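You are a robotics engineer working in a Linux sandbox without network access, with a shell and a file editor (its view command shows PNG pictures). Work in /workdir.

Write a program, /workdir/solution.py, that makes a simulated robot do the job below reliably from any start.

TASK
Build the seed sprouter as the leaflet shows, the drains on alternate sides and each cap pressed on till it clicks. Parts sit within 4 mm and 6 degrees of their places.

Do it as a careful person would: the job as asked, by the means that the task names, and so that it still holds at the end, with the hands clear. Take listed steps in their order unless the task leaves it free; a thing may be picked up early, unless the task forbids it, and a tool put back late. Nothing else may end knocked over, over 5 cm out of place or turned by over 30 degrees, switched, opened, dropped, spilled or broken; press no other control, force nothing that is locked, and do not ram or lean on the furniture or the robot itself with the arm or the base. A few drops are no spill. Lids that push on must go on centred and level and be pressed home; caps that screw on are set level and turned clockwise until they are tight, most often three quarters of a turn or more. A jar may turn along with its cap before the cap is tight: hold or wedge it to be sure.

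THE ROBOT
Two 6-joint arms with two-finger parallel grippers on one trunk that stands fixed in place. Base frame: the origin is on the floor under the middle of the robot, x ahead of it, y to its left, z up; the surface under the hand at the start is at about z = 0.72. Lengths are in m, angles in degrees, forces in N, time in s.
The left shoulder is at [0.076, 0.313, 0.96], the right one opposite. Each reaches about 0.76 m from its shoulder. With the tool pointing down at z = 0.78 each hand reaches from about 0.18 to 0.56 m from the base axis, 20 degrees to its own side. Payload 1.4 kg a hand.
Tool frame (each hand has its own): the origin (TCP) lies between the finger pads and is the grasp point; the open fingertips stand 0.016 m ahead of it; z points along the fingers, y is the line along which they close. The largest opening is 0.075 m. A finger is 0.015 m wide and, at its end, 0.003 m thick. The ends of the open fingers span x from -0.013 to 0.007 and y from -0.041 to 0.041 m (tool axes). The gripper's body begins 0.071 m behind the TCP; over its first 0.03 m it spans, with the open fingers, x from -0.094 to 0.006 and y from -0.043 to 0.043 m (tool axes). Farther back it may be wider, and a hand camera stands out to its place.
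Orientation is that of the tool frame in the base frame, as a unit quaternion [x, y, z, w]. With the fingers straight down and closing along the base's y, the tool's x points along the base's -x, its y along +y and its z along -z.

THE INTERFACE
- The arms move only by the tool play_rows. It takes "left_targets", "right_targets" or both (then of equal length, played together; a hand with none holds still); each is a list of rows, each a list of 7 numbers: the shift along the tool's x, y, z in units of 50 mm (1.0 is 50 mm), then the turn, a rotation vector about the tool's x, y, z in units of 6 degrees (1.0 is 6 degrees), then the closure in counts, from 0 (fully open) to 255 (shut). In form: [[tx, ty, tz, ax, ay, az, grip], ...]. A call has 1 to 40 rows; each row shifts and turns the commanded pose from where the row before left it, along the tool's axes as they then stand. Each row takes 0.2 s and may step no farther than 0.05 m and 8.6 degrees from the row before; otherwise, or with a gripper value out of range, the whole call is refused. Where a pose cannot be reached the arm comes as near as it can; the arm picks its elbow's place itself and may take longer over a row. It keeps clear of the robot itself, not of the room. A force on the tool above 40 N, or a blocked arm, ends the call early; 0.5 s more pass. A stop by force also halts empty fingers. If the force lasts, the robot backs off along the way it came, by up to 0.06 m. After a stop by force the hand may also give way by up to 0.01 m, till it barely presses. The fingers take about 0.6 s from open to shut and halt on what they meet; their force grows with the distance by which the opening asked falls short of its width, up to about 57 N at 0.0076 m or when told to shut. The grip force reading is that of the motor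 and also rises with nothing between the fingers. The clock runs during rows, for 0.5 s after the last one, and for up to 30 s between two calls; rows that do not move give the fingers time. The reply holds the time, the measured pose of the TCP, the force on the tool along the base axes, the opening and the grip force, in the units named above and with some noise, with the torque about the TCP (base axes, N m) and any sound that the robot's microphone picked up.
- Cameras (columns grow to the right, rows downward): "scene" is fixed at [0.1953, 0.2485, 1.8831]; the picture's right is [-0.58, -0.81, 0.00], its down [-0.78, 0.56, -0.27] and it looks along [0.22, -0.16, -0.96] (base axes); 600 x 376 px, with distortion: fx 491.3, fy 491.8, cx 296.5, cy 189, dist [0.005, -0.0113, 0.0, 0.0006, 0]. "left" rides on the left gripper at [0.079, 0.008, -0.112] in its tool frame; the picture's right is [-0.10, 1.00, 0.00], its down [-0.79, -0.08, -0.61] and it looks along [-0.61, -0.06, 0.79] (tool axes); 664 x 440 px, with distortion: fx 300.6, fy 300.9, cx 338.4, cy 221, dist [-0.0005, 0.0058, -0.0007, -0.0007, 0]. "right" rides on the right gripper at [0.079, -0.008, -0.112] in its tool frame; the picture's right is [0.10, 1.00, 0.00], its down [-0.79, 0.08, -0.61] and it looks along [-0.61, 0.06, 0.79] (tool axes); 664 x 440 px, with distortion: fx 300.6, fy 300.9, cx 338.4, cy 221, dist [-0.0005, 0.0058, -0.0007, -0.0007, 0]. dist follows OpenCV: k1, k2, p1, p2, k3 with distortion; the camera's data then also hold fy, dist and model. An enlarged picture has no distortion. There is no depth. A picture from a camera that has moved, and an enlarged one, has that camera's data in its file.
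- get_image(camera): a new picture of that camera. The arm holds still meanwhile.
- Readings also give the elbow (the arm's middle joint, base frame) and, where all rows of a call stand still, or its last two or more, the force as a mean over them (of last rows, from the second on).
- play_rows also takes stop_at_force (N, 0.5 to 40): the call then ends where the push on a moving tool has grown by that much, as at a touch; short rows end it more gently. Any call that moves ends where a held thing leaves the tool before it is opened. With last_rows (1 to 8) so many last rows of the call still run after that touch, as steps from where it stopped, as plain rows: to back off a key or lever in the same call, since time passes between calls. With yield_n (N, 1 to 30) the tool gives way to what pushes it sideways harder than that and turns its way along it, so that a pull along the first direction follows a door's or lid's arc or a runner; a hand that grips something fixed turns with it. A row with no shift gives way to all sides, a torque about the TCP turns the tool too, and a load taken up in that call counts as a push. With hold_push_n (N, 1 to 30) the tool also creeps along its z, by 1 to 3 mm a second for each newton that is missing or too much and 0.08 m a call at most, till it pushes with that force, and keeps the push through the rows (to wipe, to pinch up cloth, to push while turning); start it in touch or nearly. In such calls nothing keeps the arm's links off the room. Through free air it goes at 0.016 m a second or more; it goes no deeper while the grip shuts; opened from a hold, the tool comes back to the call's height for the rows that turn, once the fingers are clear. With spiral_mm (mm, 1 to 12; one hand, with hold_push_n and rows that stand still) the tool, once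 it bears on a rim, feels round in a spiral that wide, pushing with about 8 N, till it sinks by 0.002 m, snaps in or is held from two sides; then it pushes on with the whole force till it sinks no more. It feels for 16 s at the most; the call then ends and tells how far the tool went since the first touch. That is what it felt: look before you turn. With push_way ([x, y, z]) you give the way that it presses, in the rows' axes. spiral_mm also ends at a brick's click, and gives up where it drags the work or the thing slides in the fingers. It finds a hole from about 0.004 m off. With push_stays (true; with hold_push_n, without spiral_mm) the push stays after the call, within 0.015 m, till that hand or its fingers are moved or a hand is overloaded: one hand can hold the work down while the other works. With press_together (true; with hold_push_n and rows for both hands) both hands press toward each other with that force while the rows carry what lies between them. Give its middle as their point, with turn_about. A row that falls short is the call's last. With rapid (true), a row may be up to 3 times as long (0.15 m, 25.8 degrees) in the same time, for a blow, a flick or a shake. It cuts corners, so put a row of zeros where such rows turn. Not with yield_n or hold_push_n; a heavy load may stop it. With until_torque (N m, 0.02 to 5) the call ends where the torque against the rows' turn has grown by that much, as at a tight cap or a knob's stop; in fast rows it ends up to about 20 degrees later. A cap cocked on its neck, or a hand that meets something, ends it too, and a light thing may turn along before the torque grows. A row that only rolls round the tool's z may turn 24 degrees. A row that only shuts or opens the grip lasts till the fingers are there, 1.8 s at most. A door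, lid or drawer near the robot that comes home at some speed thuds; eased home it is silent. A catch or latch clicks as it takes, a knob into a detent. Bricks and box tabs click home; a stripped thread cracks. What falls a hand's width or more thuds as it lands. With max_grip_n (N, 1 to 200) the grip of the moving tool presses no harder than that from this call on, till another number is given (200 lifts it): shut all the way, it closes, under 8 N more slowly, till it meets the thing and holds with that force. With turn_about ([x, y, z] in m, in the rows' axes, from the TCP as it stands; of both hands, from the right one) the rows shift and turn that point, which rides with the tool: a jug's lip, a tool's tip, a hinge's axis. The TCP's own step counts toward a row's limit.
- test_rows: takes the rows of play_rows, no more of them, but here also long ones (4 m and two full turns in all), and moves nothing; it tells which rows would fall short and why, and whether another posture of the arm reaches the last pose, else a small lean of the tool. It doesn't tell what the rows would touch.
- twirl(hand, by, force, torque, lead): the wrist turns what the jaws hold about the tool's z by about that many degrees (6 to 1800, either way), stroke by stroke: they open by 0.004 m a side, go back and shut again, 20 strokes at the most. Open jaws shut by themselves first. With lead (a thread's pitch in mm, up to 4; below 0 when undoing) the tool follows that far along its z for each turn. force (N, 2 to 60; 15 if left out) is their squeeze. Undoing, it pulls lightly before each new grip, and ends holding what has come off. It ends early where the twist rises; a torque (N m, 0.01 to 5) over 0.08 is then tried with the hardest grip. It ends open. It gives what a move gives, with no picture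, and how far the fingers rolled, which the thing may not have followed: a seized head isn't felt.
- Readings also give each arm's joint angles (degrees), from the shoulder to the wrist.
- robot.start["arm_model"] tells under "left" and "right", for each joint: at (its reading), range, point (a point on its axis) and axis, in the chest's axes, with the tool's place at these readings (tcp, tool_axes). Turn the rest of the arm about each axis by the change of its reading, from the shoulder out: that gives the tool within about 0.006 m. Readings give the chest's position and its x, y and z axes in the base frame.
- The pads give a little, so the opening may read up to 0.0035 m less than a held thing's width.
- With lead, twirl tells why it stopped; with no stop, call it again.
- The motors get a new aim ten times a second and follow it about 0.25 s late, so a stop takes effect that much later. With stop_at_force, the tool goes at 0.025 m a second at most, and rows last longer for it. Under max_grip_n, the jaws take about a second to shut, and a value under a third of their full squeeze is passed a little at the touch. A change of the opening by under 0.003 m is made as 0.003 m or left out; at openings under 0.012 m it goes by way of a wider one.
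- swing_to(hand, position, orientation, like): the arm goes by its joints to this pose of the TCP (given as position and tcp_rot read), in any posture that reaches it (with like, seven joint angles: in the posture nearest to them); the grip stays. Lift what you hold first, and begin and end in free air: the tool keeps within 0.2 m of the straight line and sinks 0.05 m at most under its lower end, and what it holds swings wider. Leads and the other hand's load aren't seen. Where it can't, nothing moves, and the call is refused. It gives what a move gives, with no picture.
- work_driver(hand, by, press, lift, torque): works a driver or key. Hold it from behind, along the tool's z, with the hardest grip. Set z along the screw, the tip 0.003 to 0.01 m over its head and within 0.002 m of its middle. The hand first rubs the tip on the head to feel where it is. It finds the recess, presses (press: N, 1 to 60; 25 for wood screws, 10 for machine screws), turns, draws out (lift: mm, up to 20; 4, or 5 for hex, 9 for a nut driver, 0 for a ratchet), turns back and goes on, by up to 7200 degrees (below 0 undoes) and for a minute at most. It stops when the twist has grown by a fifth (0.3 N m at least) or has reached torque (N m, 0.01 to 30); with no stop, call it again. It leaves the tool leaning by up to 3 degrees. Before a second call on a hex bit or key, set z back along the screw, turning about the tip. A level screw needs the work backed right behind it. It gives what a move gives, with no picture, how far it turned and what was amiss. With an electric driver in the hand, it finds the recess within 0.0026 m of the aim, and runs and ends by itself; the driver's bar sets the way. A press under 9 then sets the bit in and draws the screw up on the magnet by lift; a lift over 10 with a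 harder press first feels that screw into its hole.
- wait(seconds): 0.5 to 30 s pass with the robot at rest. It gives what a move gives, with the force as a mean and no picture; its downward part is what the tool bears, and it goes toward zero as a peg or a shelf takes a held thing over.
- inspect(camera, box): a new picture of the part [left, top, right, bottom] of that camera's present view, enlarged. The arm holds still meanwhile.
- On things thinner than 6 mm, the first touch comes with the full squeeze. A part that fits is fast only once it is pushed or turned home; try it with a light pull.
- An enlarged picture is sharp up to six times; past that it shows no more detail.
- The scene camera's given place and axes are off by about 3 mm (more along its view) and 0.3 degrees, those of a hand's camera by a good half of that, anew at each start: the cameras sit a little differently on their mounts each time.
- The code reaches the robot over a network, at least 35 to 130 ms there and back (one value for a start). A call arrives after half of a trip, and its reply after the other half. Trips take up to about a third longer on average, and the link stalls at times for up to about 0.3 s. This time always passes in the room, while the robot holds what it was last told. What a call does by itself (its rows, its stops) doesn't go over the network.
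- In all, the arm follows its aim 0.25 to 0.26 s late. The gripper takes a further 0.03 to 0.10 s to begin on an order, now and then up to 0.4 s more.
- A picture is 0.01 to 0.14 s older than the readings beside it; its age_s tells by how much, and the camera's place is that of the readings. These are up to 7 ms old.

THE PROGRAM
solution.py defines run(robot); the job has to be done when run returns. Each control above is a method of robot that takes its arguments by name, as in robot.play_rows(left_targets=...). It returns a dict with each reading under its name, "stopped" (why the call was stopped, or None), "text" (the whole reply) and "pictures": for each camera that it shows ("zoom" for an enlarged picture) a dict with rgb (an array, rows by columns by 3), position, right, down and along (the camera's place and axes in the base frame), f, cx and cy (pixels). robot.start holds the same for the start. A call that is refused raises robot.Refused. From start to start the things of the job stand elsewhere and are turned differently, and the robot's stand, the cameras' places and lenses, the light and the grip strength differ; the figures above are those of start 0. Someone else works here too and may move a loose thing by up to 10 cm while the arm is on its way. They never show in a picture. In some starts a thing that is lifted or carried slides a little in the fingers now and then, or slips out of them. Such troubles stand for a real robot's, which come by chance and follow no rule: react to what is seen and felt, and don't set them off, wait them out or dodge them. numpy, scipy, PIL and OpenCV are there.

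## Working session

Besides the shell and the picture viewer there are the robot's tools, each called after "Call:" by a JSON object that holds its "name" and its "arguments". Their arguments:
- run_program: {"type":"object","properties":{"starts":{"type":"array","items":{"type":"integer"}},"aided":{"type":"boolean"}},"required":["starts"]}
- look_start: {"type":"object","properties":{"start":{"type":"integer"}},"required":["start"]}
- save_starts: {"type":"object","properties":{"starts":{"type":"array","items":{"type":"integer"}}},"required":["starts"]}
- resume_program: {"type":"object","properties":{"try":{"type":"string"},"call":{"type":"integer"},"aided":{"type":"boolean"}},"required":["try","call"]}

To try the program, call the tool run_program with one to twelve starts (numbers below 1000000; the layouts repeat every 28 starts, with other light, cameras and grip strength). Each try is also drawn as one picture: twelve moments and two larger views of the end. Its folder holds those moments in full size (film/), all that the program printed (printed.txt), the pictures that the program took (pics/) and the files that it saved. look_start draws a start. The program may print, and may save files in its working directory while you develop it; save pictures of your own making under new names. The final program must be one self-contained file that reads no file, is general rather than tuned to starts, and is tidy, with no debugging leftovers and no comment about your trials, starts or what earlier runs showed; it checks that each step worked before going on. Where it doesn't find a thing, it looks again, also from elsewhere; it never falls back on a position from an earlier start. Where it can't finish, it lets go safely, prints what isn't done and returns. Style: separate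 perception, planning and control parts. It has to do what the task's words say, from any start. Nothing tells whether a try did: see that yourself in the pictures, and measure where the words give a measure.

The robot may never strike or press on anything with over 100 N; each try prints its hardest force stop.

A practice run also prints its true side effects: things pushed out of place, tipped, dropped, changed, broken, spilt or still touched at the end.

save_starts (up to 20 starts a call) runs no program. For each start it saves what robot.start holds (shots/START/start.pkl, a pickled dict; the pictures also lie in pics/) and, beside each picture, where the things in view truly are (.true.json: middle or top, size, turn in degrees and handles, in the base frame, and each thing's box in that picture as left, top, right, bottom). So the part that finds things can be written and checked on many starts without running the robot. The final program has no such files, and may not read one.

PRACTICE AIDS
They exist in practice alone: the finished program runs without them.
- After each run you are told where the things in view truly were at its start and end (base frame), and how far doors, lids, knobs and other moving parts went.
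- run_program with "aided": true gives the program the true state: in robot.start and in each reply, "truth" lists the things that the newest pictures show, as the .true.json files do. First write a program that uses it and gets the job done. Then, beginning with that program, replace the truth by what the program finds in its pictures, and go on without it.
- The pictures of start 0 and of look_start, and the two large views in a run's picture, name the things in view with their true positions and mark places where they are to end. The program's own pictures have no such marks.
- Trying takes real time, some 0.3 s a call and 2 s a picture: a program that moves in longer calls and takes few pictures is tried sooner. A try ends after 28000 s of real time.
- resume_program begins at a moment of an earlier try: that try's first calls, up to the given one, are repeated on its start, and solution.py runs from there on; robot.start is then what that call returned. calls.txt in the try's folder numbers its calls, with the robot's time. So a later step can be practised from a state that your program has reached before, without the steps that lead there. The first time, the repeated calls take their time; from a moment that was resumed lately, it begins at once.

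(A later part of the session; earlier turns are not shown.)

```bash
cd /workdir && cat dev/p5_plan.py
```

```text
# ======================================================================================
# Planning
# ======================================================================================

PICK_HEIGHTS = np.array([0, 30, 70]) * MM
DEAREST = 14.0
# Leans and rolls at which the rubber of the fingertips, and not their hard shell, bears on a level face.
DRAG_STANCES = {shape: [(lean, roll) for lean in leans for roll in (-110, -90, 90, 110)]
                for shapes, leans in (((LID, FLAT_DIVIDER), (30, 38, 45, 52)), (CAPS, (54, 58))) for shape in shapes}
# Grasps that cost this much hold by the very tips, and serve only to bring a part nearer or to turn it up.
FRAIL = 5.0
# Tilts (degrees) at which a toppled cap may be set down: it rights itself from the first ones, and lies after the others.
CAP_TILTS = (0, 14, 28, 90, 115, 180)


def raised(frame, heights):
    """The frame, or array of frames, at each of these heights over its place."""
    return np.stack([shifted(frame, height * UP) for height in heights])


def pads_at(point, heading, lean):
    """The tool pose that has the middle of the pads at this point (mm and degrees)."""
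    return tool_pose(np.array(point) * MM, heading * DEG, lean * DEG) @ pose(None, -PADS)


def tips_at(point, heading, lean, roll):
    """The tool pose that has the lowest place of the shut fingertips at this point (lean and roll in degrees)."""
    tool = tool_pose(point, heading, lean * DEG) @ pose(rot_z(roll * DEG))
    heights = FINGERTIPS @ tool[2, :3]
    return tool @ pose(None, -FINGERTIPS[heights < heights.min() + 1.5 * MM].mean(0))


class Grasps:
    """The ways to hold a shape. Tools holds poses in the part's frame, by grasp and by turn of symmetry."""

    def __init__(self, shape, width, ways):
        self.width = width * MM
        self.approach, self.release = self.width + 15 * MM, max(self.width + 8 * MM, 14 * MM)
        self.turns = np.array([pose(rot_z(turn)) for turn in np.arange(0, 359 * DEG, shape.period or 15 * DEG)])
        self.tools = self.turns[None] @ np.array([tool for tool, _ in ways])[:, None]
        self.costs = np.array([cost for _, cost in ways])


@functools.lru_cache(maxsize=None)
def grasps_of(shape):
    leans = (0, 10, 20, 30, 38, 45, 49, 52, 55)
    if shape in TRAYS:
        stances = ((0, 30), (10, 30), (20, 30), (30, 30), (36, 31), (40, 33), (43, 35), (47, 35))
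        return Grasps(shape, 3, [(pose(rot_z(side * DEG)) @ pads_at((offset, 63.5, height), heading, lean),
                                  (lean / 40) ** 2 + (offset / 45) ** 2)
                                 for side in (0, 90, 180, 270) for heading in (0, 180)
                                 for offset in (-45, -38, -22, 0, 22, 38, 45) for lean, height in stances])
    if shape is DIVIDER:
        return Grasps(shape, 3, [(pads_at((0, offset, 17), 90, lean), (lean / 35) ** 2 + (offset / 25) ** 2)
                                 for offset in range(-33, 34, 11) for lean in leans])
    if shape is FLAT_DIVIDER:
        return Grasps(shape, 22, [(tips_at((0, offset * MM, 3 * MM), 90 * DEG, lean, 0), (lean / 25) ** 2 + ((abs(offset) - 36) / 25) ** 2)
                                  for offset in range(-48, 49, 12) for lean in leans[:5]])
    if shape is LID:
        return Grasps(shape, 32, [(pads_at((0, 0, 24.5), heading, lean), (lean / 45) ** 2)
                                  for heading in range(0, 90, 10) for lean in leans + (58,)])
    height = 15 if shape is SIPHON_CAP else 13
    ways = [(pads_at((0, 0, height), 0, lean), (lean / 30) ** 2) for lean in leans]
    ways += [(pads_at((-short, 0, height + 1), 0, lean), FRAIL + short / 3) for short in (2.5, 5) for lean in (53, 55, 56.5)]
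    ways += [(tool_pose(shape.middle, 0, lean * DEG) @ pose(None, (0, 0, -11.5 * MM)), FRAIL + 2) for lean in range(-180, 180, 10)]
    return Grasps(shape, shape.size[0] / MM, ways)


class Seat:
    """Where a part is to go: a pose on a base part, or on the table when there is no base.

    Gates are the heights over the seat just before the part meets an edge that it has to pass, from
    the top down. At the entry's height it is free.
    """

    def __init__(self, base, offset, gates, entry):
        self.base, self.offset, self.gates, self.entry = base, offset, gates, entry
        self.heights = np.array([0.0, gates[-1], entry, max(entry, 45 * MM)])

    @property
    def frame(self):
        return self.base.frame @ self.offset if self.base else self.offset

    def turned(self, turn):
        return Seat(self.base, self.offset @ turn, self.gates, self.entry)


def table_seat(frame):
    return Seat(None, frame, [6 * MM], PICK_HEIGHTS[-1])


def seat_on(base, shape, side):
    """The seat of a shape on this base. For a tray, side is the bearing of its drain in degrees."""
    if shape is DIVIDER:
        return Seat(base, upright(0, 0, FLOOR * MM), [35 * MM, 25.5 * MM], 60 * MM)
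    if shape is SIPHON_CAP:
        return Seat(base, upright(DRAIN * MM, 0, FLOOR * MM), [16 * MM], 55 * MM)
    if shape is VENT_CAP:
        return Seat(base, upright(0, 0, 30 * MM), [13.5 * MM], 38 * MM)
    turn = 0 if side is None else 90 * round(wrap(side * DEG - yaw_of(base.frame)) / (90 * DEG))
    return Seat(base, upright(0, 0, base.shape.size[2] - FOOT * MM, turn * DEG), [11 * MM], 35 * MM)


class Source:
    """Where a part can be had: a known part itself, or a divider at an offset from it. The rest is what stays behind."""

    def __init__(self, part, offset=None, rest=None):
        self.part, self.rest = part, rest
        self.shape, self.offset = (part.shape, pose()) if offset is None else (DIVIDER, offset)


class Carry:
    """One hand takes a part with a grasp (the tool in the part's frame) and brings it to a seat."""

    def __init__(self, cost, hand, grasp, seat):
        self.cost, self.hand, self.grasp, self.seat = cost, hand, grasp, seat


class Planner:
    """Chooses grasps, lookouts and routes. It keeps the arms over the ground that the parts stood on."""

    def __init__(self, world):
        self.world = world
        self.ground = np.array([(x, y) for x in (-0.2, 0.3) for y in (-0.45, 0.45)])
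        self.fence = None
        self.reconsider(0)

    def reconsider(self, setbacks):
        """After setbacks, postures get extra costs at random, so that other ones are tried."""
        self.setbacks, self.whim = setbacks, np.random.default_rng(setbacks).normal(0, 2, 6)

    def mark_ground(self):
        """Adds the parts' present places to the ground that is known to be free of tall things."""
        self.ground = np.vstack([self.ground] + [apply(part.frame, part.shape.corners)[:, :2] for part in self.world.loose()])
        self.fence = ConvexHull(self.ground).equations

    def overhang(self, points):
        """How far beyond the known ground the points are."""
        if self.fence is None:
            return np.zeros(points.shape[:-1])
        return (points[..., :2] @ self.fence[:, :2].T + self.fence[:, 2]).max(-1)

    def cloud(self, hand, joints, opening, load=None, stride=1):
        """For each posture the points that cover arm, gripper and load, and the room each needs."""
        points, room = (values[::stride] for values in gripper_cloud(round(opening, 3)))
        if load:
            outline = apply(load.frame, load.shape.points[load.shape.kinds != RING][::3])
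            points, room = np.vstack([points, outline]), np.r_[room, np.zeros(len(outline))]
        balls, points = self.world.links_at(hand, joints), apply(self.world.tools_at(hand, joints), points)
        return np.concatenate([points, balls], 1), np.r_[room, np.full(balls.shape[1], LINK_RADIUS)]

    def arm_gaps(self, hand, joints):
        """A function that gives the distance of points from this arm in any of these postures."""
        points, room = self.cloud(hand, joints, self.world.opening[hand], self.world.held(hand), stride=3)
        trees = [(cKDTree(points[:, chosen].reshape(-1, 3)), radius)
                 for chosen, radius in ((room < LINK_RADIUS, 8 * MM), (room >= LINK_RADIUS, 1.4 * LINK_RADIUS))]
        return lambda places: np.min([tree.query(places, distance_upper_bound=0.22)[0] - radius for tree, radius in trees], 0)

    def clearance(self, hand):
        """How far the arm and its load are from the table and the parts."""
        world, load = self.world, self.world.held(hand)
        points, room = self.cloud(hand, world.joints(hand)[None], world.opening[hand], load, stride=3)
        return (gaps(points, world.bodies(without=[load])) - room).min()

    def strain(self, hand, tools, heights=(0.0,)):
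        """The cost of the postures for each tool pose raised by these heights; infinite out of reach."""
        joints = self.world.joints_for(hand, raised(tools, heights))
        slack = ARMS[hand].slack(joints).min(0) / DEG
        cost = 2 * np.maximum(1 - slack / 22, 0) ** 2 + (joints[0, ..., 5] / 2.2) ** 2 + (joints[0, ..., 4] / 1.2) ** 2
        cost += 0.4 * min(self.setbacks, 3) * (1 + np.sin(joints[0] @ self.whim))
        return np.where(slack > 2, cost, np.inf)

    def risk(self, hand, tool, heights, opening, bodies, least=1.2 * MM):
        """The cost of how near the hand comes to things on its way straight down to this pose. It may graze the table."""
        points, room = self.cloud(hand, self.world.joints_for(hand, raised(tool, heights)), opening)
        gap, floor = (gaps(points, bodies + [(STAND, pose())], table=False) - room).min(), (points[..., 2] - room).min() - TABLE
        beyond = max((self.overhang(points) + room).max() - 10 * MM, 0)
        if gap < least or floor < -MM or beyond > 70 * MM:
            return np.inf
        return 4 * math.exp(-min(gap, floor) / (3 * MM)) + (beyond / (30 * MM)) ** 2

    def _safest(self, hand, tools, strains, heights, opening, bodies, bound):
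        """Of these tool poses the one of least strain and risk, as cost and index."""
        best = (np.inf, None)
        for index in np.argsort(strains):
            if strains[index] >= min(bound, best[0]):
                break
            best = min(best, (strains[index] + self.risk(hand, tools[index], heights, opening, bodies), index), key=lambda pair: pair[0])
        return best

    def carry(self, shape, start, seat, bodies, bound=np.inf, hands=HANDS):
        """The best single carry from start to the seat, or None. Bodies are the other parts."""
        grasps, best = grasps_of(shape), None
        picks, places = start @ grasps.tools, seat.frame @ grasps.tools
        for hand in hands:
            taking, leaving = self.strain(hand, picks, PICK_HEIGHTS), self.strain(hand, places, seat.heights)
            least = np.where(bool(seat.base) & (grasps.costs >= FRAIL), np.inf, grasps.costs + taking.min(1) + leaving.min(1))
            for way in np.argsort(least):
                if least[way] >= bound:
                    break
                cost, pick = self._safest(hand, picks[way], taking[way], PICK_HEIGHTS, grasps.approach,
                                          bodies + [(shape, start)], bound - least[way] + taking[way].min())
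                if pick is None or cost == np.inf:
                    continue
                cost += grasps.costs[way]
                more, place = self._safest(hand, places[way], leaving[way], seat.heights, grasps.release,
                                           bodies + [(shape, seat.frame)], bound - cost)
                if cost + more < bound:
                    bound = cost + more
                    best = Carry(bound, hand, grasps.tools[way, pick], seat.turned(grasps.turns[place] @ grasps.turns[pick].T))
        return best

    def placing(self, part, seats):
        """Of these seats, turned in any way that suits the held part, the one that its hand reaches best; or None."""
        grasps, bodies = grasps_of(part.shape), self.world.bodies(without=[part])
        seats = [seat.turned(turn) for seat in seats for turn in grasps.turns]
        tools = [seat.frame @ inverse(part.frame) for seat in seats]
        strains = [self.strain(part.hand, tool, seat.heights) for seat, tool in zip(seats, tools)]
        best, bound = None, np.inf
        for index in np.argsort(strains):
            if strains[index] >= bound:
                break
            cost = strains[index] + self.risk(part.hand, tools[index], seats[index].heights, grasps.release, bodies, -2 * MM)
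            if cost < bound:
                best, bound = seats[index], cost
        return best

    def rests(self, shape, near, bodies, tilt=0):
        """Seats on free places of the table. A tilt (degrees) is toward an arm or away from it."""
        seats = []
        for x, y, _ in self.free_spots(shape, near, bodies):
            bearing = math.atan2(y - math.copysign(ARMS["left"].base[1], y), x - ARMS["left"].base[0])
            for yaw in (bearing, bearing + math.pi) if tilt else np.arange(0, shape.period or DEG, 45 * DEG):
                seats.append(table_seat(rested(shape, rot_z(yaw) @ rot_y(tilt * DEG), (x, y, TABLE))))
        return seats

    def resting(self, part):
        """The best place on the table for a held part, as upright as it can be; or None."""
        bodies, near = self.world.bodies(without=[part]), self.world.frame(part)[:3, 3]
        seats = (self.placing(part, self.rests(part.shape, near, bodies, tilt)) for tilt in CAP_TILTS if part.shape in CAPS or not tilt)
        return next(filter(None, seats), None)

    def free_spots(self, shape, near, bodies):
        """A few places on the table, well within reach, with room for the part whichever way it is turned."""
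        grid = np.array([(x, y, TABLE + 15 * MM) for x in np.arange(0.28, 0.64, 0.02) for y in np.arange(-0.4, 0.56, 0.02)])
        radius = length(shape.size[:2]) / 2
        room = np.min([other.distance(apply(inverse(frame), grid)) - (45 * MM if other in (DISH, *CAPS) else 30 * MM)
                       for other, frame in bodies], 0)
        grid = grid[(room > radius - 15 * MM * (shape not in CAPS)) & (self.overhang(grid) < -radius)]
        reach = np.min([np.linalg.norm(grid[:, :2] - arm.base[:2], axis=1) for arm in ARMS.values()], 0)
        spots = []
        for spot in grid[np.argsort(np.abs(reach - 0.38) + 0.2 * np.linalg.norm(grid - near, axis=1))]:
            if len(spots) < 4 and all(length(spot - other) > 0.09 for other in spots):
                spots.append(spot)
        return spots

    def relay(self, shape, start, seat, bodies, bound=np.inf):
        """The first carry of the best way that sets the part down on the table once, or None."""
        best, detour = None, 2.5
        for rest in self.rests(shape, start[:3, 3], bodies):
            second = self.carry(shape, rest.frame, seat, bodies, bound - detour)
            first = second and self.carry(shape, start, rest, bodies, bound - detour - second.cost)
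            if first:
                first.cost = bound = first.cost + second.cost + detour
                best = first
        return best

    def sources(self, shape):
        """Where a part of this shape can be had. One that was left badly seated on the stack comes first."""
        found = [Source(part) for part in self.world.loose(shape)]
        if shape is DIVIDER and not found:
            found = [Source(part, upright(slot * MM, 0, 8 * MM), holder_shape(tuple(other for other in part.shape.slots if other != slot)))
                     for part in self.world.loose() if part.shape in HOLDERS for slot in part.shape.slots]
        return [source for source in found if source.part.frame[2, 3] > TABLE + 25 * MM] or found

    def fetch(self, shape, seat):
        """The best source for the seat, and the carry that takes the part there or to a halfway rest; or twice None."""
        for part in self.world.loose(FLAT_DIVIDER) if shape is DIVIDER else ():
            if carry := self.rescue(part, []):
                return Source(part), carry
        best, bound = (None, None), DEAREST
        for plan in (self.carry,) if shape is DIVIDER else (self.carry, self.relay):
            for source in self.sources(shape):
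                bodies = self.world.bodies(without=[source.part]) + [(source.rest, source.part.frame)] * bool(source.rest)
                carry = plan(shape, source.part.frame @ source.offset, seat, bodies, bound)
                if carry:
                    best, bound = (source, carry), carry.cost
        return best

    def within_reach(self, shape, frame, bodies):
        """Whether a hand could take a part that stands there, among these bodies."""
        grasps = grasps_of(shape)
        picks = (frame @ grasps.tools[grasps.costs < FRAIL]).reshape(-1, 4, 4)
        bodies = bodies + [(shape, frame)]
        for hand in HANDS:
            strains = self.strain(hand, picks, PICK_HEIGHTS)
            if any(self.risk(hand, picks[index], PICK_HEIGHTS, grasps.approach, bodies) < 3
                   for index in np.argsort(strains)[:np.isfinite(strains).sum()]):
                return True
        return False

    def rescue(self, part, later, shunned=()):
        """The best carry of the part to a place on the table where the later bodies won't bar it, clear of the shunned ones; or None."""
        bodies, best = self.world.bodies(without=[part]), None
        for tilt in CAP_TILTS[:-1] if toppled(part.frame) else (0,):
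            for rest in () if best else self.rests(part.shape, part.frame[:3, 3], bodies + list(shunned), tilt):
                if self.within_reach(part.shape, levelled(rest.frame, TABLE), later):
                    best = self.carry(part.shape, part.frame, rest, bodies, best.cost if best else DEAREST + 2 * FRAIL) or best
        return best

    def meeting(self, part, seat):
        """How a divider that is held by its edges gets into the other hand by its faces, and so to the seat.

        Gives the pose of the giving tool, and the source and the carry of the taking one; or None.
        """
        world, giver, taker = self.world, part.hand, other_hand(part.hand)
        offers = [(upright(x, y, z, yaw * DEG), edge) for x in (0.3, 0.38, 0.46) for y in (-0.1, 0.0, 0.1) for z in (0.9, 0.97)
                  for yaw in range(0, 360, 30) for edge in ON_EDGE]
        tools = np.array([frame @ inverse(part.frame @ edge) for frame, edge in offers])
        strains, bodies = self.strain(giver, tools), world.bodies(without=[part])
        best, bound = None, DEAREST
        for index in np.argsort(strains)[:60]:
            (frame, edge), tool = offers[index], tools[index]
            cost = strains[index] + self.risk(giver, tool, (0.0,), world.opening[giver], bodies, 30 * MM)
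            carry = cost < bound and self.carry(DIVIDER, frame, seat, bodies + [gripper_body(tool, world.opening[giver])], bound - cost, [taker])
            if carry:
                points, room = self.cloud(taker, world.joints_for(taker, raised(frame @ carry.grasp, PICK_HEIGHTS)), 0.0, stride=4)
                between = self.arm_gaps(giver, world.joints_for(giver, tool[None]))(points) - 1.4 * room
                cost += carry.cost + 6 * max(1 - between[:, room > 0].min() / (60 * MM), 0) ** 2
                if cost < bound:
                    best, bound = (tool, Source(part, edge), carry), cost
        return best

    def drag(self, part, later):
        """The best way to draw a part within reach by pressing on it with the fingertips, as a carry; or None."""
        bodies, best, bound = self.world.bodies(without=[part]), None, DEAREST
        outline = apply(part.frame, part.shape.points)
        for hand, aside, distance in itertools.product(HANDS, (0, -25, 25, -50, 50), (45 * MM, 70 * MM, 95 * MM)):
            bearing = math.atan2(*(part.frame[:3, 3] - ARMS[hand].base)[1::-1])
            way = -rot_z(bearing + aside * DEG)[:, 0]
            end = shifted(part.frame, distance * way)
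            room = gaps(outline + np.linspace(0.2, 1.1, 10)[:, None, None] * distance * way, bodies, table=False).min()
            spot = part.frame[:3, 3] + part.shape.size[2] * UP - 4 * MM * way
            if part.shape is LID:
                corners = apply(part.frame, [(x * 46 * MM, y * 46 * MM, FLOOR * MM) for x in (-1, 1) for y in (-1, 1)])
                spot = corners[np.argmax(corners @ way)]
            tools = np.array([tips_at(spot, bearing, lean, roll) for lean, roll in DRAG_STANCES[part.shape]])
            costs = self.strain(hand, tools, PICK_HEIGHTS) + [(lean / 40) ** 2 for lean, _ in DRAG_STANCES[part.shape]]
            costs += (aside / 40) ** 2 + distance / (50 * MM) + 4 * math.exp(-room / (10 * MM))
            if room > min(4 * MM, gaps(outline, bodies, table=False).min()) and costs.min() < bound and self.within_reach(part.shape, shifted(end, -10 * MM * way), later):
                for tool, cost in zip(tools[costs < bound], costs[costs < bound]):
                    cost += max(self.risk(hand, shifted(tool, share * distance * way), PICK_HEIGHTS, 0.0, bodies) for share in (0, 0.5, 1))
                    if cost < bound:
                        best, bound = Carry(cost, hand, inverse(part.frame) @ tool, table_seat(end)), cost
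        return best

    def lookout(self, hand, part, seat):
        """A pose from which this hand's camera watches the other hand bring the part to its seat, or None."""
        world, worker = self.world, part.hand
        frames = raised(seat.frame, seat.heights)
        tools = frames @ inverse(part.frame)
        apart = self.arm_gaps(worker, np.vstack([world.joints_for(worker, tools), world.joints(worker)]))
        target = frames[1, :3, 3] + part.shape.middle / 2
        bearing = math.atan2(*(target - ARMS[hand].base)[1::-1])
        along = (tools[1] @ world.mount(worker))[:3, 3] - target
        along = math.atan2(along[1], along[0])
        poses, costs = [], []
        for side, slope, distance, turn, above in itertools.product(range(-75, 76, 15), (32, 42, 52, 62), (0.23, 0.28, 0.33, 0.39),
                                                                    (-26, 0, 26), (10, 22)):
            heading = bearing + side * DEG
            tool = tool_pose(target, heading + turn * DEG, (52 - slope + above) * DEG)
            sight = rot_z(heading) @ rot_y(slope * DEG)[:, 0]
            poses.append(shifted(tool, -distance * sight - tool[:3, :3] @ world.mount(hand)[:3, 3]))
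            costs.append(8 * (distance - 0.23) + ((slope - 46) / 22) ** 2 + math.cos(heading - along) ** 2 * (part.shape not in TRAYS))
        poses = np.array(poses)
        costs = np.array(costs) + self.strain(hand, poses)
        bodies, best, bound = world.bodies(without=[part]), None, np.inf
        for index in np.argsort(costs):
            if costs[index] >= bound:
                break
            points, room = self.cloud(hand, world.joints_for(hand, poses[index][None]), 0.0, stride=4)
            between = (apart(points) - 1.4 * room).min()
            if between < 18 * MM or (self.overhang(points) + room).max() > 30 * MM \
                    or (gaps(points, bodies + [(STAND, pose())]) - room).min() < 35 * MM:
                continue
            view = world.mask(world.lens[hand].moved(poses[index] @ world.mount(hand)), {hand: poses[index], worker: tools[1]})
            cost = costs[index] + 4 * (1 - shown_share(view, part.shape, frames[1], bodies))
            cost += 3 * (1 - shown_share(view, seat.base.shape, seat.base.frame))
            cost += (3 + 3 * self.setbacks) * max(1 - between / (70 * MM), 0) ** 2
            if cost < bound and self.route(hand, poses[index]) is not None:
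                best, bound = poses[index], cost
        return best

    def route(self, hand, tool):
        """Readings that lead the tool, with what it holds, through free air to this pose; or None."""
        world, arm, other = self.world, ARMS[hand], other_hand(hand)
        load, start, goal = world.held(hand), world.joints(hand), world.joints_for(hand, tool)
        bodies = world.bodies(without=[load, world.held(other)]) + [(STAND, pose())]
        apart = self.arm_gaps(other, world.joints(other)[None])

        def leg(first, last):
            return np.linspace(first, last, 2 + int(np.abs(last - first).max() / (3 * DEG)))

        def measure(joints):
            points, room = self.cloud(hand, joints, world.opening[hand], load, stride=4)
            gap = np.minimum(gaps(points, bodies), apart(points) - 5 * MM) - room
            return gap.min(), (self.overhang(points) + room).max()

        def lack(first, last):
            gap, beyond = measure(leg(first, last))
            return max(least - gap, 0.3 * (beyond - most), 0.0)

        def detours(joints):
            vias = [joints] + [np.clip(joints + np.array([0, back, fold, -back - fold, 0, 0]) * DEG, arm.LOW + 3 * DEG, arm.HIGH - 3 * DEG)
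                               for back in (-7, -15, -26, -40, -58) for fold in (-15, 0, 15, 35)]
            return [(via, lack(joints, via)) for via in vias]

        if measure(goal[None])[0] < 0:
            return None
        ends = measure(np.stack([start, goal]))
        least, most = min(25 * MM, ends[0] - 2 * MM), max(ends[1], 0) + 12 * MM
        best, bound = None, 1.0 + (least - min(6 * MM, least)) / (5 * MM) * 3
        ways = [(length(a - start) + length(b - a) + length(goal - b) - length(goal - start), max(lack_a, lack_b), a, b)
                for (a, lack_a), (b, lack_b) in itertools.product(detours(start), detours(goal))] if lack(start, goal) else [(0, 0, start, goal)]
        bound += 2
        for extra, lacking, a, b in sorted(ways, key=lambda way: way[0] + 600 * way[1]):
            if extra + 600 * lacking >= bound:
                break
            cost = extra + 600 * max(lacking, lack(a, b))
            if cost < bound:
                best, bound = np.vstack([leg(start, a), leg(a, b), leg(b, goal)]), cost
        return None if best is None else arm.chain(best)[0]
```

```bash
cd /workdir && cat dev/p6_motion.py dev/trace.py
```

```text
# ======================================================================================
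# Control
# ======================================================================================


class Mishap(Exception):
    """Something went wrong that another attempt may mend."""


def size_of(miss, radius=0.07):
    """How far a step moves a thing of this radius, with its height counting half."""
    return max(length(miss[:2]), abs(miss[2]) / 2, radius * length(miss[3:]))


class Motion:
    """Moves one arm at a time. In free air a hand is taken to be at its aim; in touch the aim is kept."""

    ROW_SHIFT, ROW_TURN, ROWS = 46 * MM, 8.2 * DEG, 40
    HOP = 8 * MM
    TOUCH = 5.5

    def __init__(self, robot, world, planner):
        self.robot, self.world, self.planner = robot, world, planner
        self.closure = {hand: 0 for hand in HANDS}
        self.aims = {}
        self.clicked = False

    def play(self, hand, steps):
        """Plays steps (shift and turn in the tool's axes), and listens."""
        rows = [[float(v) for v in np.r_[step[:3] / (50 * MM), step[3:] / (6 * DEG)]] + [self.closure[hand]] for step in steps]
        try:
            reply = self.robot.play_rows(**{hand + "_targets": rows})
        except self.robot.Refused as refusal:
            raise Mishap(f"a move of the {hand} arm was refused: {refusal}") from refusal
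        self.world.note(reply)
        heard = [line for line in reply["text"].splitlines() if line.startswith("heard")]
        self.clicked |= any(word in line for line in heard for word in ("snap", "click"))
        if reply["stopped"]:
            self.aims.pop(hand, None)
            raise Mishap(f"the {hand} arm was stopped: {reply['stopped']}")
        if "would meet the other arm" in reply["text"]:
            raise Mishap("the arms are in each other's way")

    def aim(self, hand):
        return self.aims.get(hand, self.world.read[hand])

    def lag(self, hand):
        """How far the tool stays over its aim, because something bears it."""
        return (self.world.read[hand] - self.aim(hand))[2, 3]

    def walk(self, hand, aims, in_touch=False):
        """Leads the aim through these poses, a row for each."""
        frames = [self.aim(hand)] + list(aims)
        steps = [step_between(pose(), inverse(a) @ b) for a, b in zip(frames, frames[1:])]
        self.aims.pop(hand, None)
        for first in range(0, len(steps), self.ROWS):
            self.play(hand, steps[first:first + self.ROWS])
        if in_touch:
            self.aims[hand] = frames[-1]

    def eased(self, frames, pace):
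        """Poses, one for a row, that pass along these frames, easing in and out."""
        steps = [step_between(a, b) for a, b in zip(frames, frames[1:])]
        effort = np.r_[0, np.cumsum([max(length(s[:3]) / self.ROW_SHIFT, length(s[3:]) / self.ROW_TURN, 1e-6) for s in steps])]
        shares = np.linspace(0, 1, 3 + int(1.5 * effort[-1] / pace))[1:]
        marks = np.interp(effort[-1] * (shares - np.sin(2 * math.pi * shares) / (4 * math.pi)), effort, np.arange(len(frames)))
        indices = np.minimum(marks.astype(int), len(steps) - 1)
        return [nudged(frames[index], (mark - index) * steps[index]) for index, mark in zip(indices, marks)]

    def settle(self, hand, tool, within, tries=2):
        """Brings the tool to this pose, always from above, so that the joints' friction acts the same way."""
        goal = self.world.reading_for(hand, tool)
        for _ in range(tries):
            read = self.world.read[hand]
            if size_of(step_between(read, goal)) < within:
                break
            over = shifted(goal, self.HOP * UP)
            pause = [over] if over[2, 3] > read[2, 3] else []
            self.walk(hand, self.eased([self.aim(hand), over], 0.35) + pause + self.eased([over, goal], 0.2))
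            if self.world.force[hand][2] > self.TOUCH and (self.world.read[hand] - goal)[2, 3] > 2 * MM:
                self.lift(hand, 2 * self.HOP)
                raise Mishap(f"the {hand} hand has met something on its way down")

    def lift(self, hand, height):
        read = self.world.read[hand]
        self.walk(hand, self.eased([self.aim(hand), read, shifted(read, height * UP)], 0.35))

    def back_off(self, hand, distance):
        read = self.world.read[hand]
        self.walk(hand, self.eased([self.aim(hand), read @ pose(None, -distance * UP)], 0.35))

    def inch(self, hand, shift):
        """Moves the aim by a small shift, in touch or nearly."""
        self.walk(hand, [shifted(self.aim(hand), share * shift) for share in (0.5, 1.0)], in_touch=True)

    def push(self, hand, readings, force):
        """Passes along these readings with a push straight down, by aiming each soft joint as far beyond as it gives."""
        aims = [ARMS[hand].straining(reading, -force * UP) for reading in readings]
        self.walk(hand, self.eased([self.aim(hand), *aims], 0.3), in_touch=True)

    def travel(self, hand, tool):
        """Brings the tool through free air to this pose."""
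        if size_of(step_between(self.world.tool(hand), tool), 0.15) > 8 * MM:
            route = self.planner.route(hand, tool)
            if route is None:
                raise Mishap(f"no free way for the {hand} arm")
            self.walk(hand, self.eased([self.aim(hand), *route], 1.0))

    def grip(self, hand, opening):
        closure = int(round(255 * (1 - opening / WIDEST)))
        if closure != self.closure[hand]:
            self.closure[hand] = closure
            self.play(hand, np.zeros((2, 6)))


# ---- dev tracing ----
import pickle, time, traceback, os
_T=open('trace.txt','w'); _S={'n':0,'t':0.0,'truth':{},'job':None}
def log(*a): print('%4d %6.1f'%(_S['n'],_S['t']),*a,file=_T,flush=True)
def fmt(step): return '[%s|%s]'%(' '.join('%.1f'%x for x in step[:3]/MM),' '.join('%.1f'%x for x in step[3:]/DEG))
def where(F): return '(%.0f,%.0f,%.1f y%.1f t%.1f)'%(F[0,3]/MM,F[1,3]/MM,(F[2,3]-TABLE)/MM,yaw_of(F)/DEG,tilt_of(F)/DEG)
class _Spy:
    def __init__(s,r): s._r=r; s.start=r.start; s.Refused=r.Refused
    def __getattr__(s,name):
        f=getattr(s._r,name)
        def g(**k):
            r=f(**k); _S['n']+=1; _S['t']=r.get('time_s',_S['t'])
            if 'truth' in r: _S['truth']=r['truth']
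            if name=='play_rows':
                _S.setdefault('plays',[]).append((_S['n'],k,{a:b for a,b in r.items() if a not in ('pictures','text','truth')}))
                h='left' if 'left_targets' in k else 'right'; rows=np.array(k[h+'_targets']); o={a:b for a,b in k.items() if not a.endswith('_targets')}
                log('   play',h[0],len(rows),'d=%.1f'%(np.linalg.norm(rows[:,:3].sum(0))*50),'g%d'%rows[-1,6],'(%.1f %.1f %.1f)'%tuple((np.array(r[h+'_position'])-TABLE*UP)/MM),'F',r[h+'_force'],'o=%.1f'%(r[h+'_opening']/MM),o or '',r['stopped'] or '')
                extra=[l for l in r['text'].split('\n') if not l.startswith(('left_','right_','chest','time_s')) and 'joints allow' not in l]
                if any(extra): log('   TEXT',' / '.join(extra)[:600])
            return r
        return g
_fit0=fit_edges
def fit_edges(picture,shape,guess,doubt,others=()):
    f=_fit0(picture,shape,guess,doubt,others)
    log('     fit',picture.camera[0],'x%.1f'%(picture.focal[0]/(491 if picture.camera=='scene' else 300)),shape.name,'n%d m%.2f %.2f r%.2f s%.2f'%(f.seen,f.main,f.minor,f.rings,f.score),fmt(step_between(guess,f.frame)),'sd',fmt(np.sqrt(np.diag(doubt))))
    _S.setdefault('fits',[]).append((_S['n'],picture.camera,picture.pose.copy(),np.packbits(picture.hidden),shape.name,getattr(shape,'slots',None),guess.copy(),doubt.copy(),f.frame.copy(),[(o.name,getattr(o,'slots',None),F.copy()) for o,F in others],bool(picture.lens.any())))
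    return f
def _wrap(cls,name,before=None,after=None):
    if not hasattr(cls,name): return
    f=getattr(cls,name)
    def g(self,*a,**k):
        if before: log(before(self,*a,**k))
        r=f(self,*a,**k)
        if after: log(after(self,r,*a,**k))
        return r
    setattr(cls,name,g)
def _true(part):
    T=_S['truth']; T=T.get('things',T) if isinstance(T,dict) else T
    if isinstance(T,dict): T=sum(T.values(),[])
    T=[t for t in T if part.shape.name.split()[-1]==t['name'].split()[-1]]
    if not T: return ''
    m=apply(part.frame,part.shape.middle); t=min(T,key=lambda t:length(m-t['centre']))
    return 'err %s true t%s'%(np.round((m-t['centre'])/MM).astype(int),t.get('tilt'))
def _rel(j,part,seat): return fmt(j.miss(part,seat))
_wrap(World,'add',after=lambda w,r,*a,**k:'ADD %s %s %s'%(r.shape.name,where(r.frame),_true(r)))
_wrap(Handler,'take',before=lambda j,s,c:'TAKE %s %s %s lean %.0f cost %.1f %s'%(s.shape.name,where(j.world.frame(s.part)@s.offset),c.hand,math.acos(-c.grasp[2,2])/DEG,c.cost,'' if c.seat.base else 'RELAY'),
      after=lambda j,r,s,c:' held off plan %s'%fmt(step_between(inverse(c.grasp),r.frame)))
_wrap(Planner,'meeting',after=lambda P,r,p,s:'MEETING none' if r is None else 'MEETING giver %s %s taker cost %.1f'%(where(r[0]),np.round(P.world.joints_for(p.hand,r[0])/DEG),r[2].cost))
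_wrap(Job,'make_room',before=lambda j,p,r:'MAKE ROOM %s %.2f'%(np.round(p,2),r))
_wrap(World,'vagueness',after=lambda w,r,c,p:'  vague %s %.1f'%(p.shape.name,r/MM))
_wrap(Scout,'forget',before=lambda S,p:'FORGET %s %s'%(p.shape.name,where(S.world.frame(p))))
_wrap(Handler,'set_down',before=lambda j,p,s:'SET DOWN %s %s'%(p.shape.name,where(s.frame)))
_wrap(Handler,'drag',before=lambda j,p,c:'DRAG %s %s %s lean %.0f cost %.1f to %s'%(p.shape.name,where(p.frame),c.hand,math.acos(-c.grasp[2,2])/DEG,c.cost,where(c.seat.frame)))
_wrap(Handler,'install',before=lambda j,p,s:'INSTALL %s on %s'%(p.shape.name,where(s.base.frame)),after=lambda j,r,p,s:'DONE %s rel %s at %s'%(p.shape.name,_rel(j,p,s),where(p.frame)))
_wrap(Handler,'bring',before=lambda j,p,s,h,*a,**k:'  bring to %.1f from %s'%(h/MM,_rel(j,p,s)))
_wrap(Handler,'lower',before=lambda j,p,s,*a:'  LOWER from %s in hand %s'%(_rel(j,p,s),where(p.frame)),after=lambda j,r,p,s,*a:'  lowered %s lag %.1f'%(_rel(j,p,s),j.motion.lag(p.hand)/MM))
_wrap(Handler,'press',after=lambda j,r,h:'  PRESSED clicked %s'%(j.motion.clicked))
_wrap(Handler,'let_go',before=lambda j,p,s,*a,**k:'  let go at %s'%_rel(j,p,s))
_wrap(Motion,'push',after=lambda m,r,h,R,f:'  pushed %.1f F %s drift %s'%(f,m.world.force[h],fmt(step_between(R[-1],m.world.read[h]))))
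_wrap(World,'loosen',before=lambda w,p,d:'     loosen %s %.1f'%(p.shape.name,math.sqrt(np.diag(d)[:3].max())/MM))
_wrap(Scout,'survey',after=lambda j,r:'SURVEY missing %s errors %s\n'%([s.name for s in j.missing],[np.round(j.world.error[j.world.arm_states[h][:6]]/DEG,1) for h in HANDS])+'\n'.join('      %s %s'%(p.shape.name,where(p.frame)) for p in j.world.parts))
_wrap(Planner,'lookout',after=lambda P,r,h,p,s:'  lookout none' if r is None else '  lookout %s'%np.round(((r@P.world.mount(h))[:3,3]-s.frame[:3,3])/MM))
_off=lambda j,b:np.round((b.frame-[q for q in j.world.parts if q.shape is DISH][0].frame)[:2,3]/MM,1)
_wrap(Handler,'plumb',before=lambda j,h,b,w:'  plumb from %s'%_off(j,b),after=lambda j,r,h,b,w:'  PLUMB %s'%_off(j,b))
_wrap(Motion,'inch',before=lambda m,h,s:'   inch %s lag %.1f'%(np.round(s/MM,1),m.lag(h)/MM))
_wrap(Job,'run',after=lambda j,r:'END stack '+' '.join('%s(%.1f,%.1f)'%(p.shape.name[:4],*((p.frame-[q for q in j.world.parts if q.shape is DISH][0].frame)[:2,3]/MM)) for p in j.stack))
_mi=Mishap.__init__
def _mish(self,*a): _mi(self,*a); log('MISHAP',*a)
Mishap.__init__=_mish
_run0=run
def run(robot):
    t0=time.process_time()
    try: _run0(_Spy(robot))
    except BaseException: log(traceback.format_exc()); raise
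    finally:
        import zlib
        open('plays.bin','wb').write(zlib.compress(pickle.dumps((_S.get('plays',[]),{a:b for a,b in robot.start.items() if a not in ('pictures','text','truth')}))))
        open('fits.bin','wb').write(zlib.compress(pickle.dumps(_S.get('fits',[])))); log('END cpu %.0f'%(time.process_time()-t0))
```

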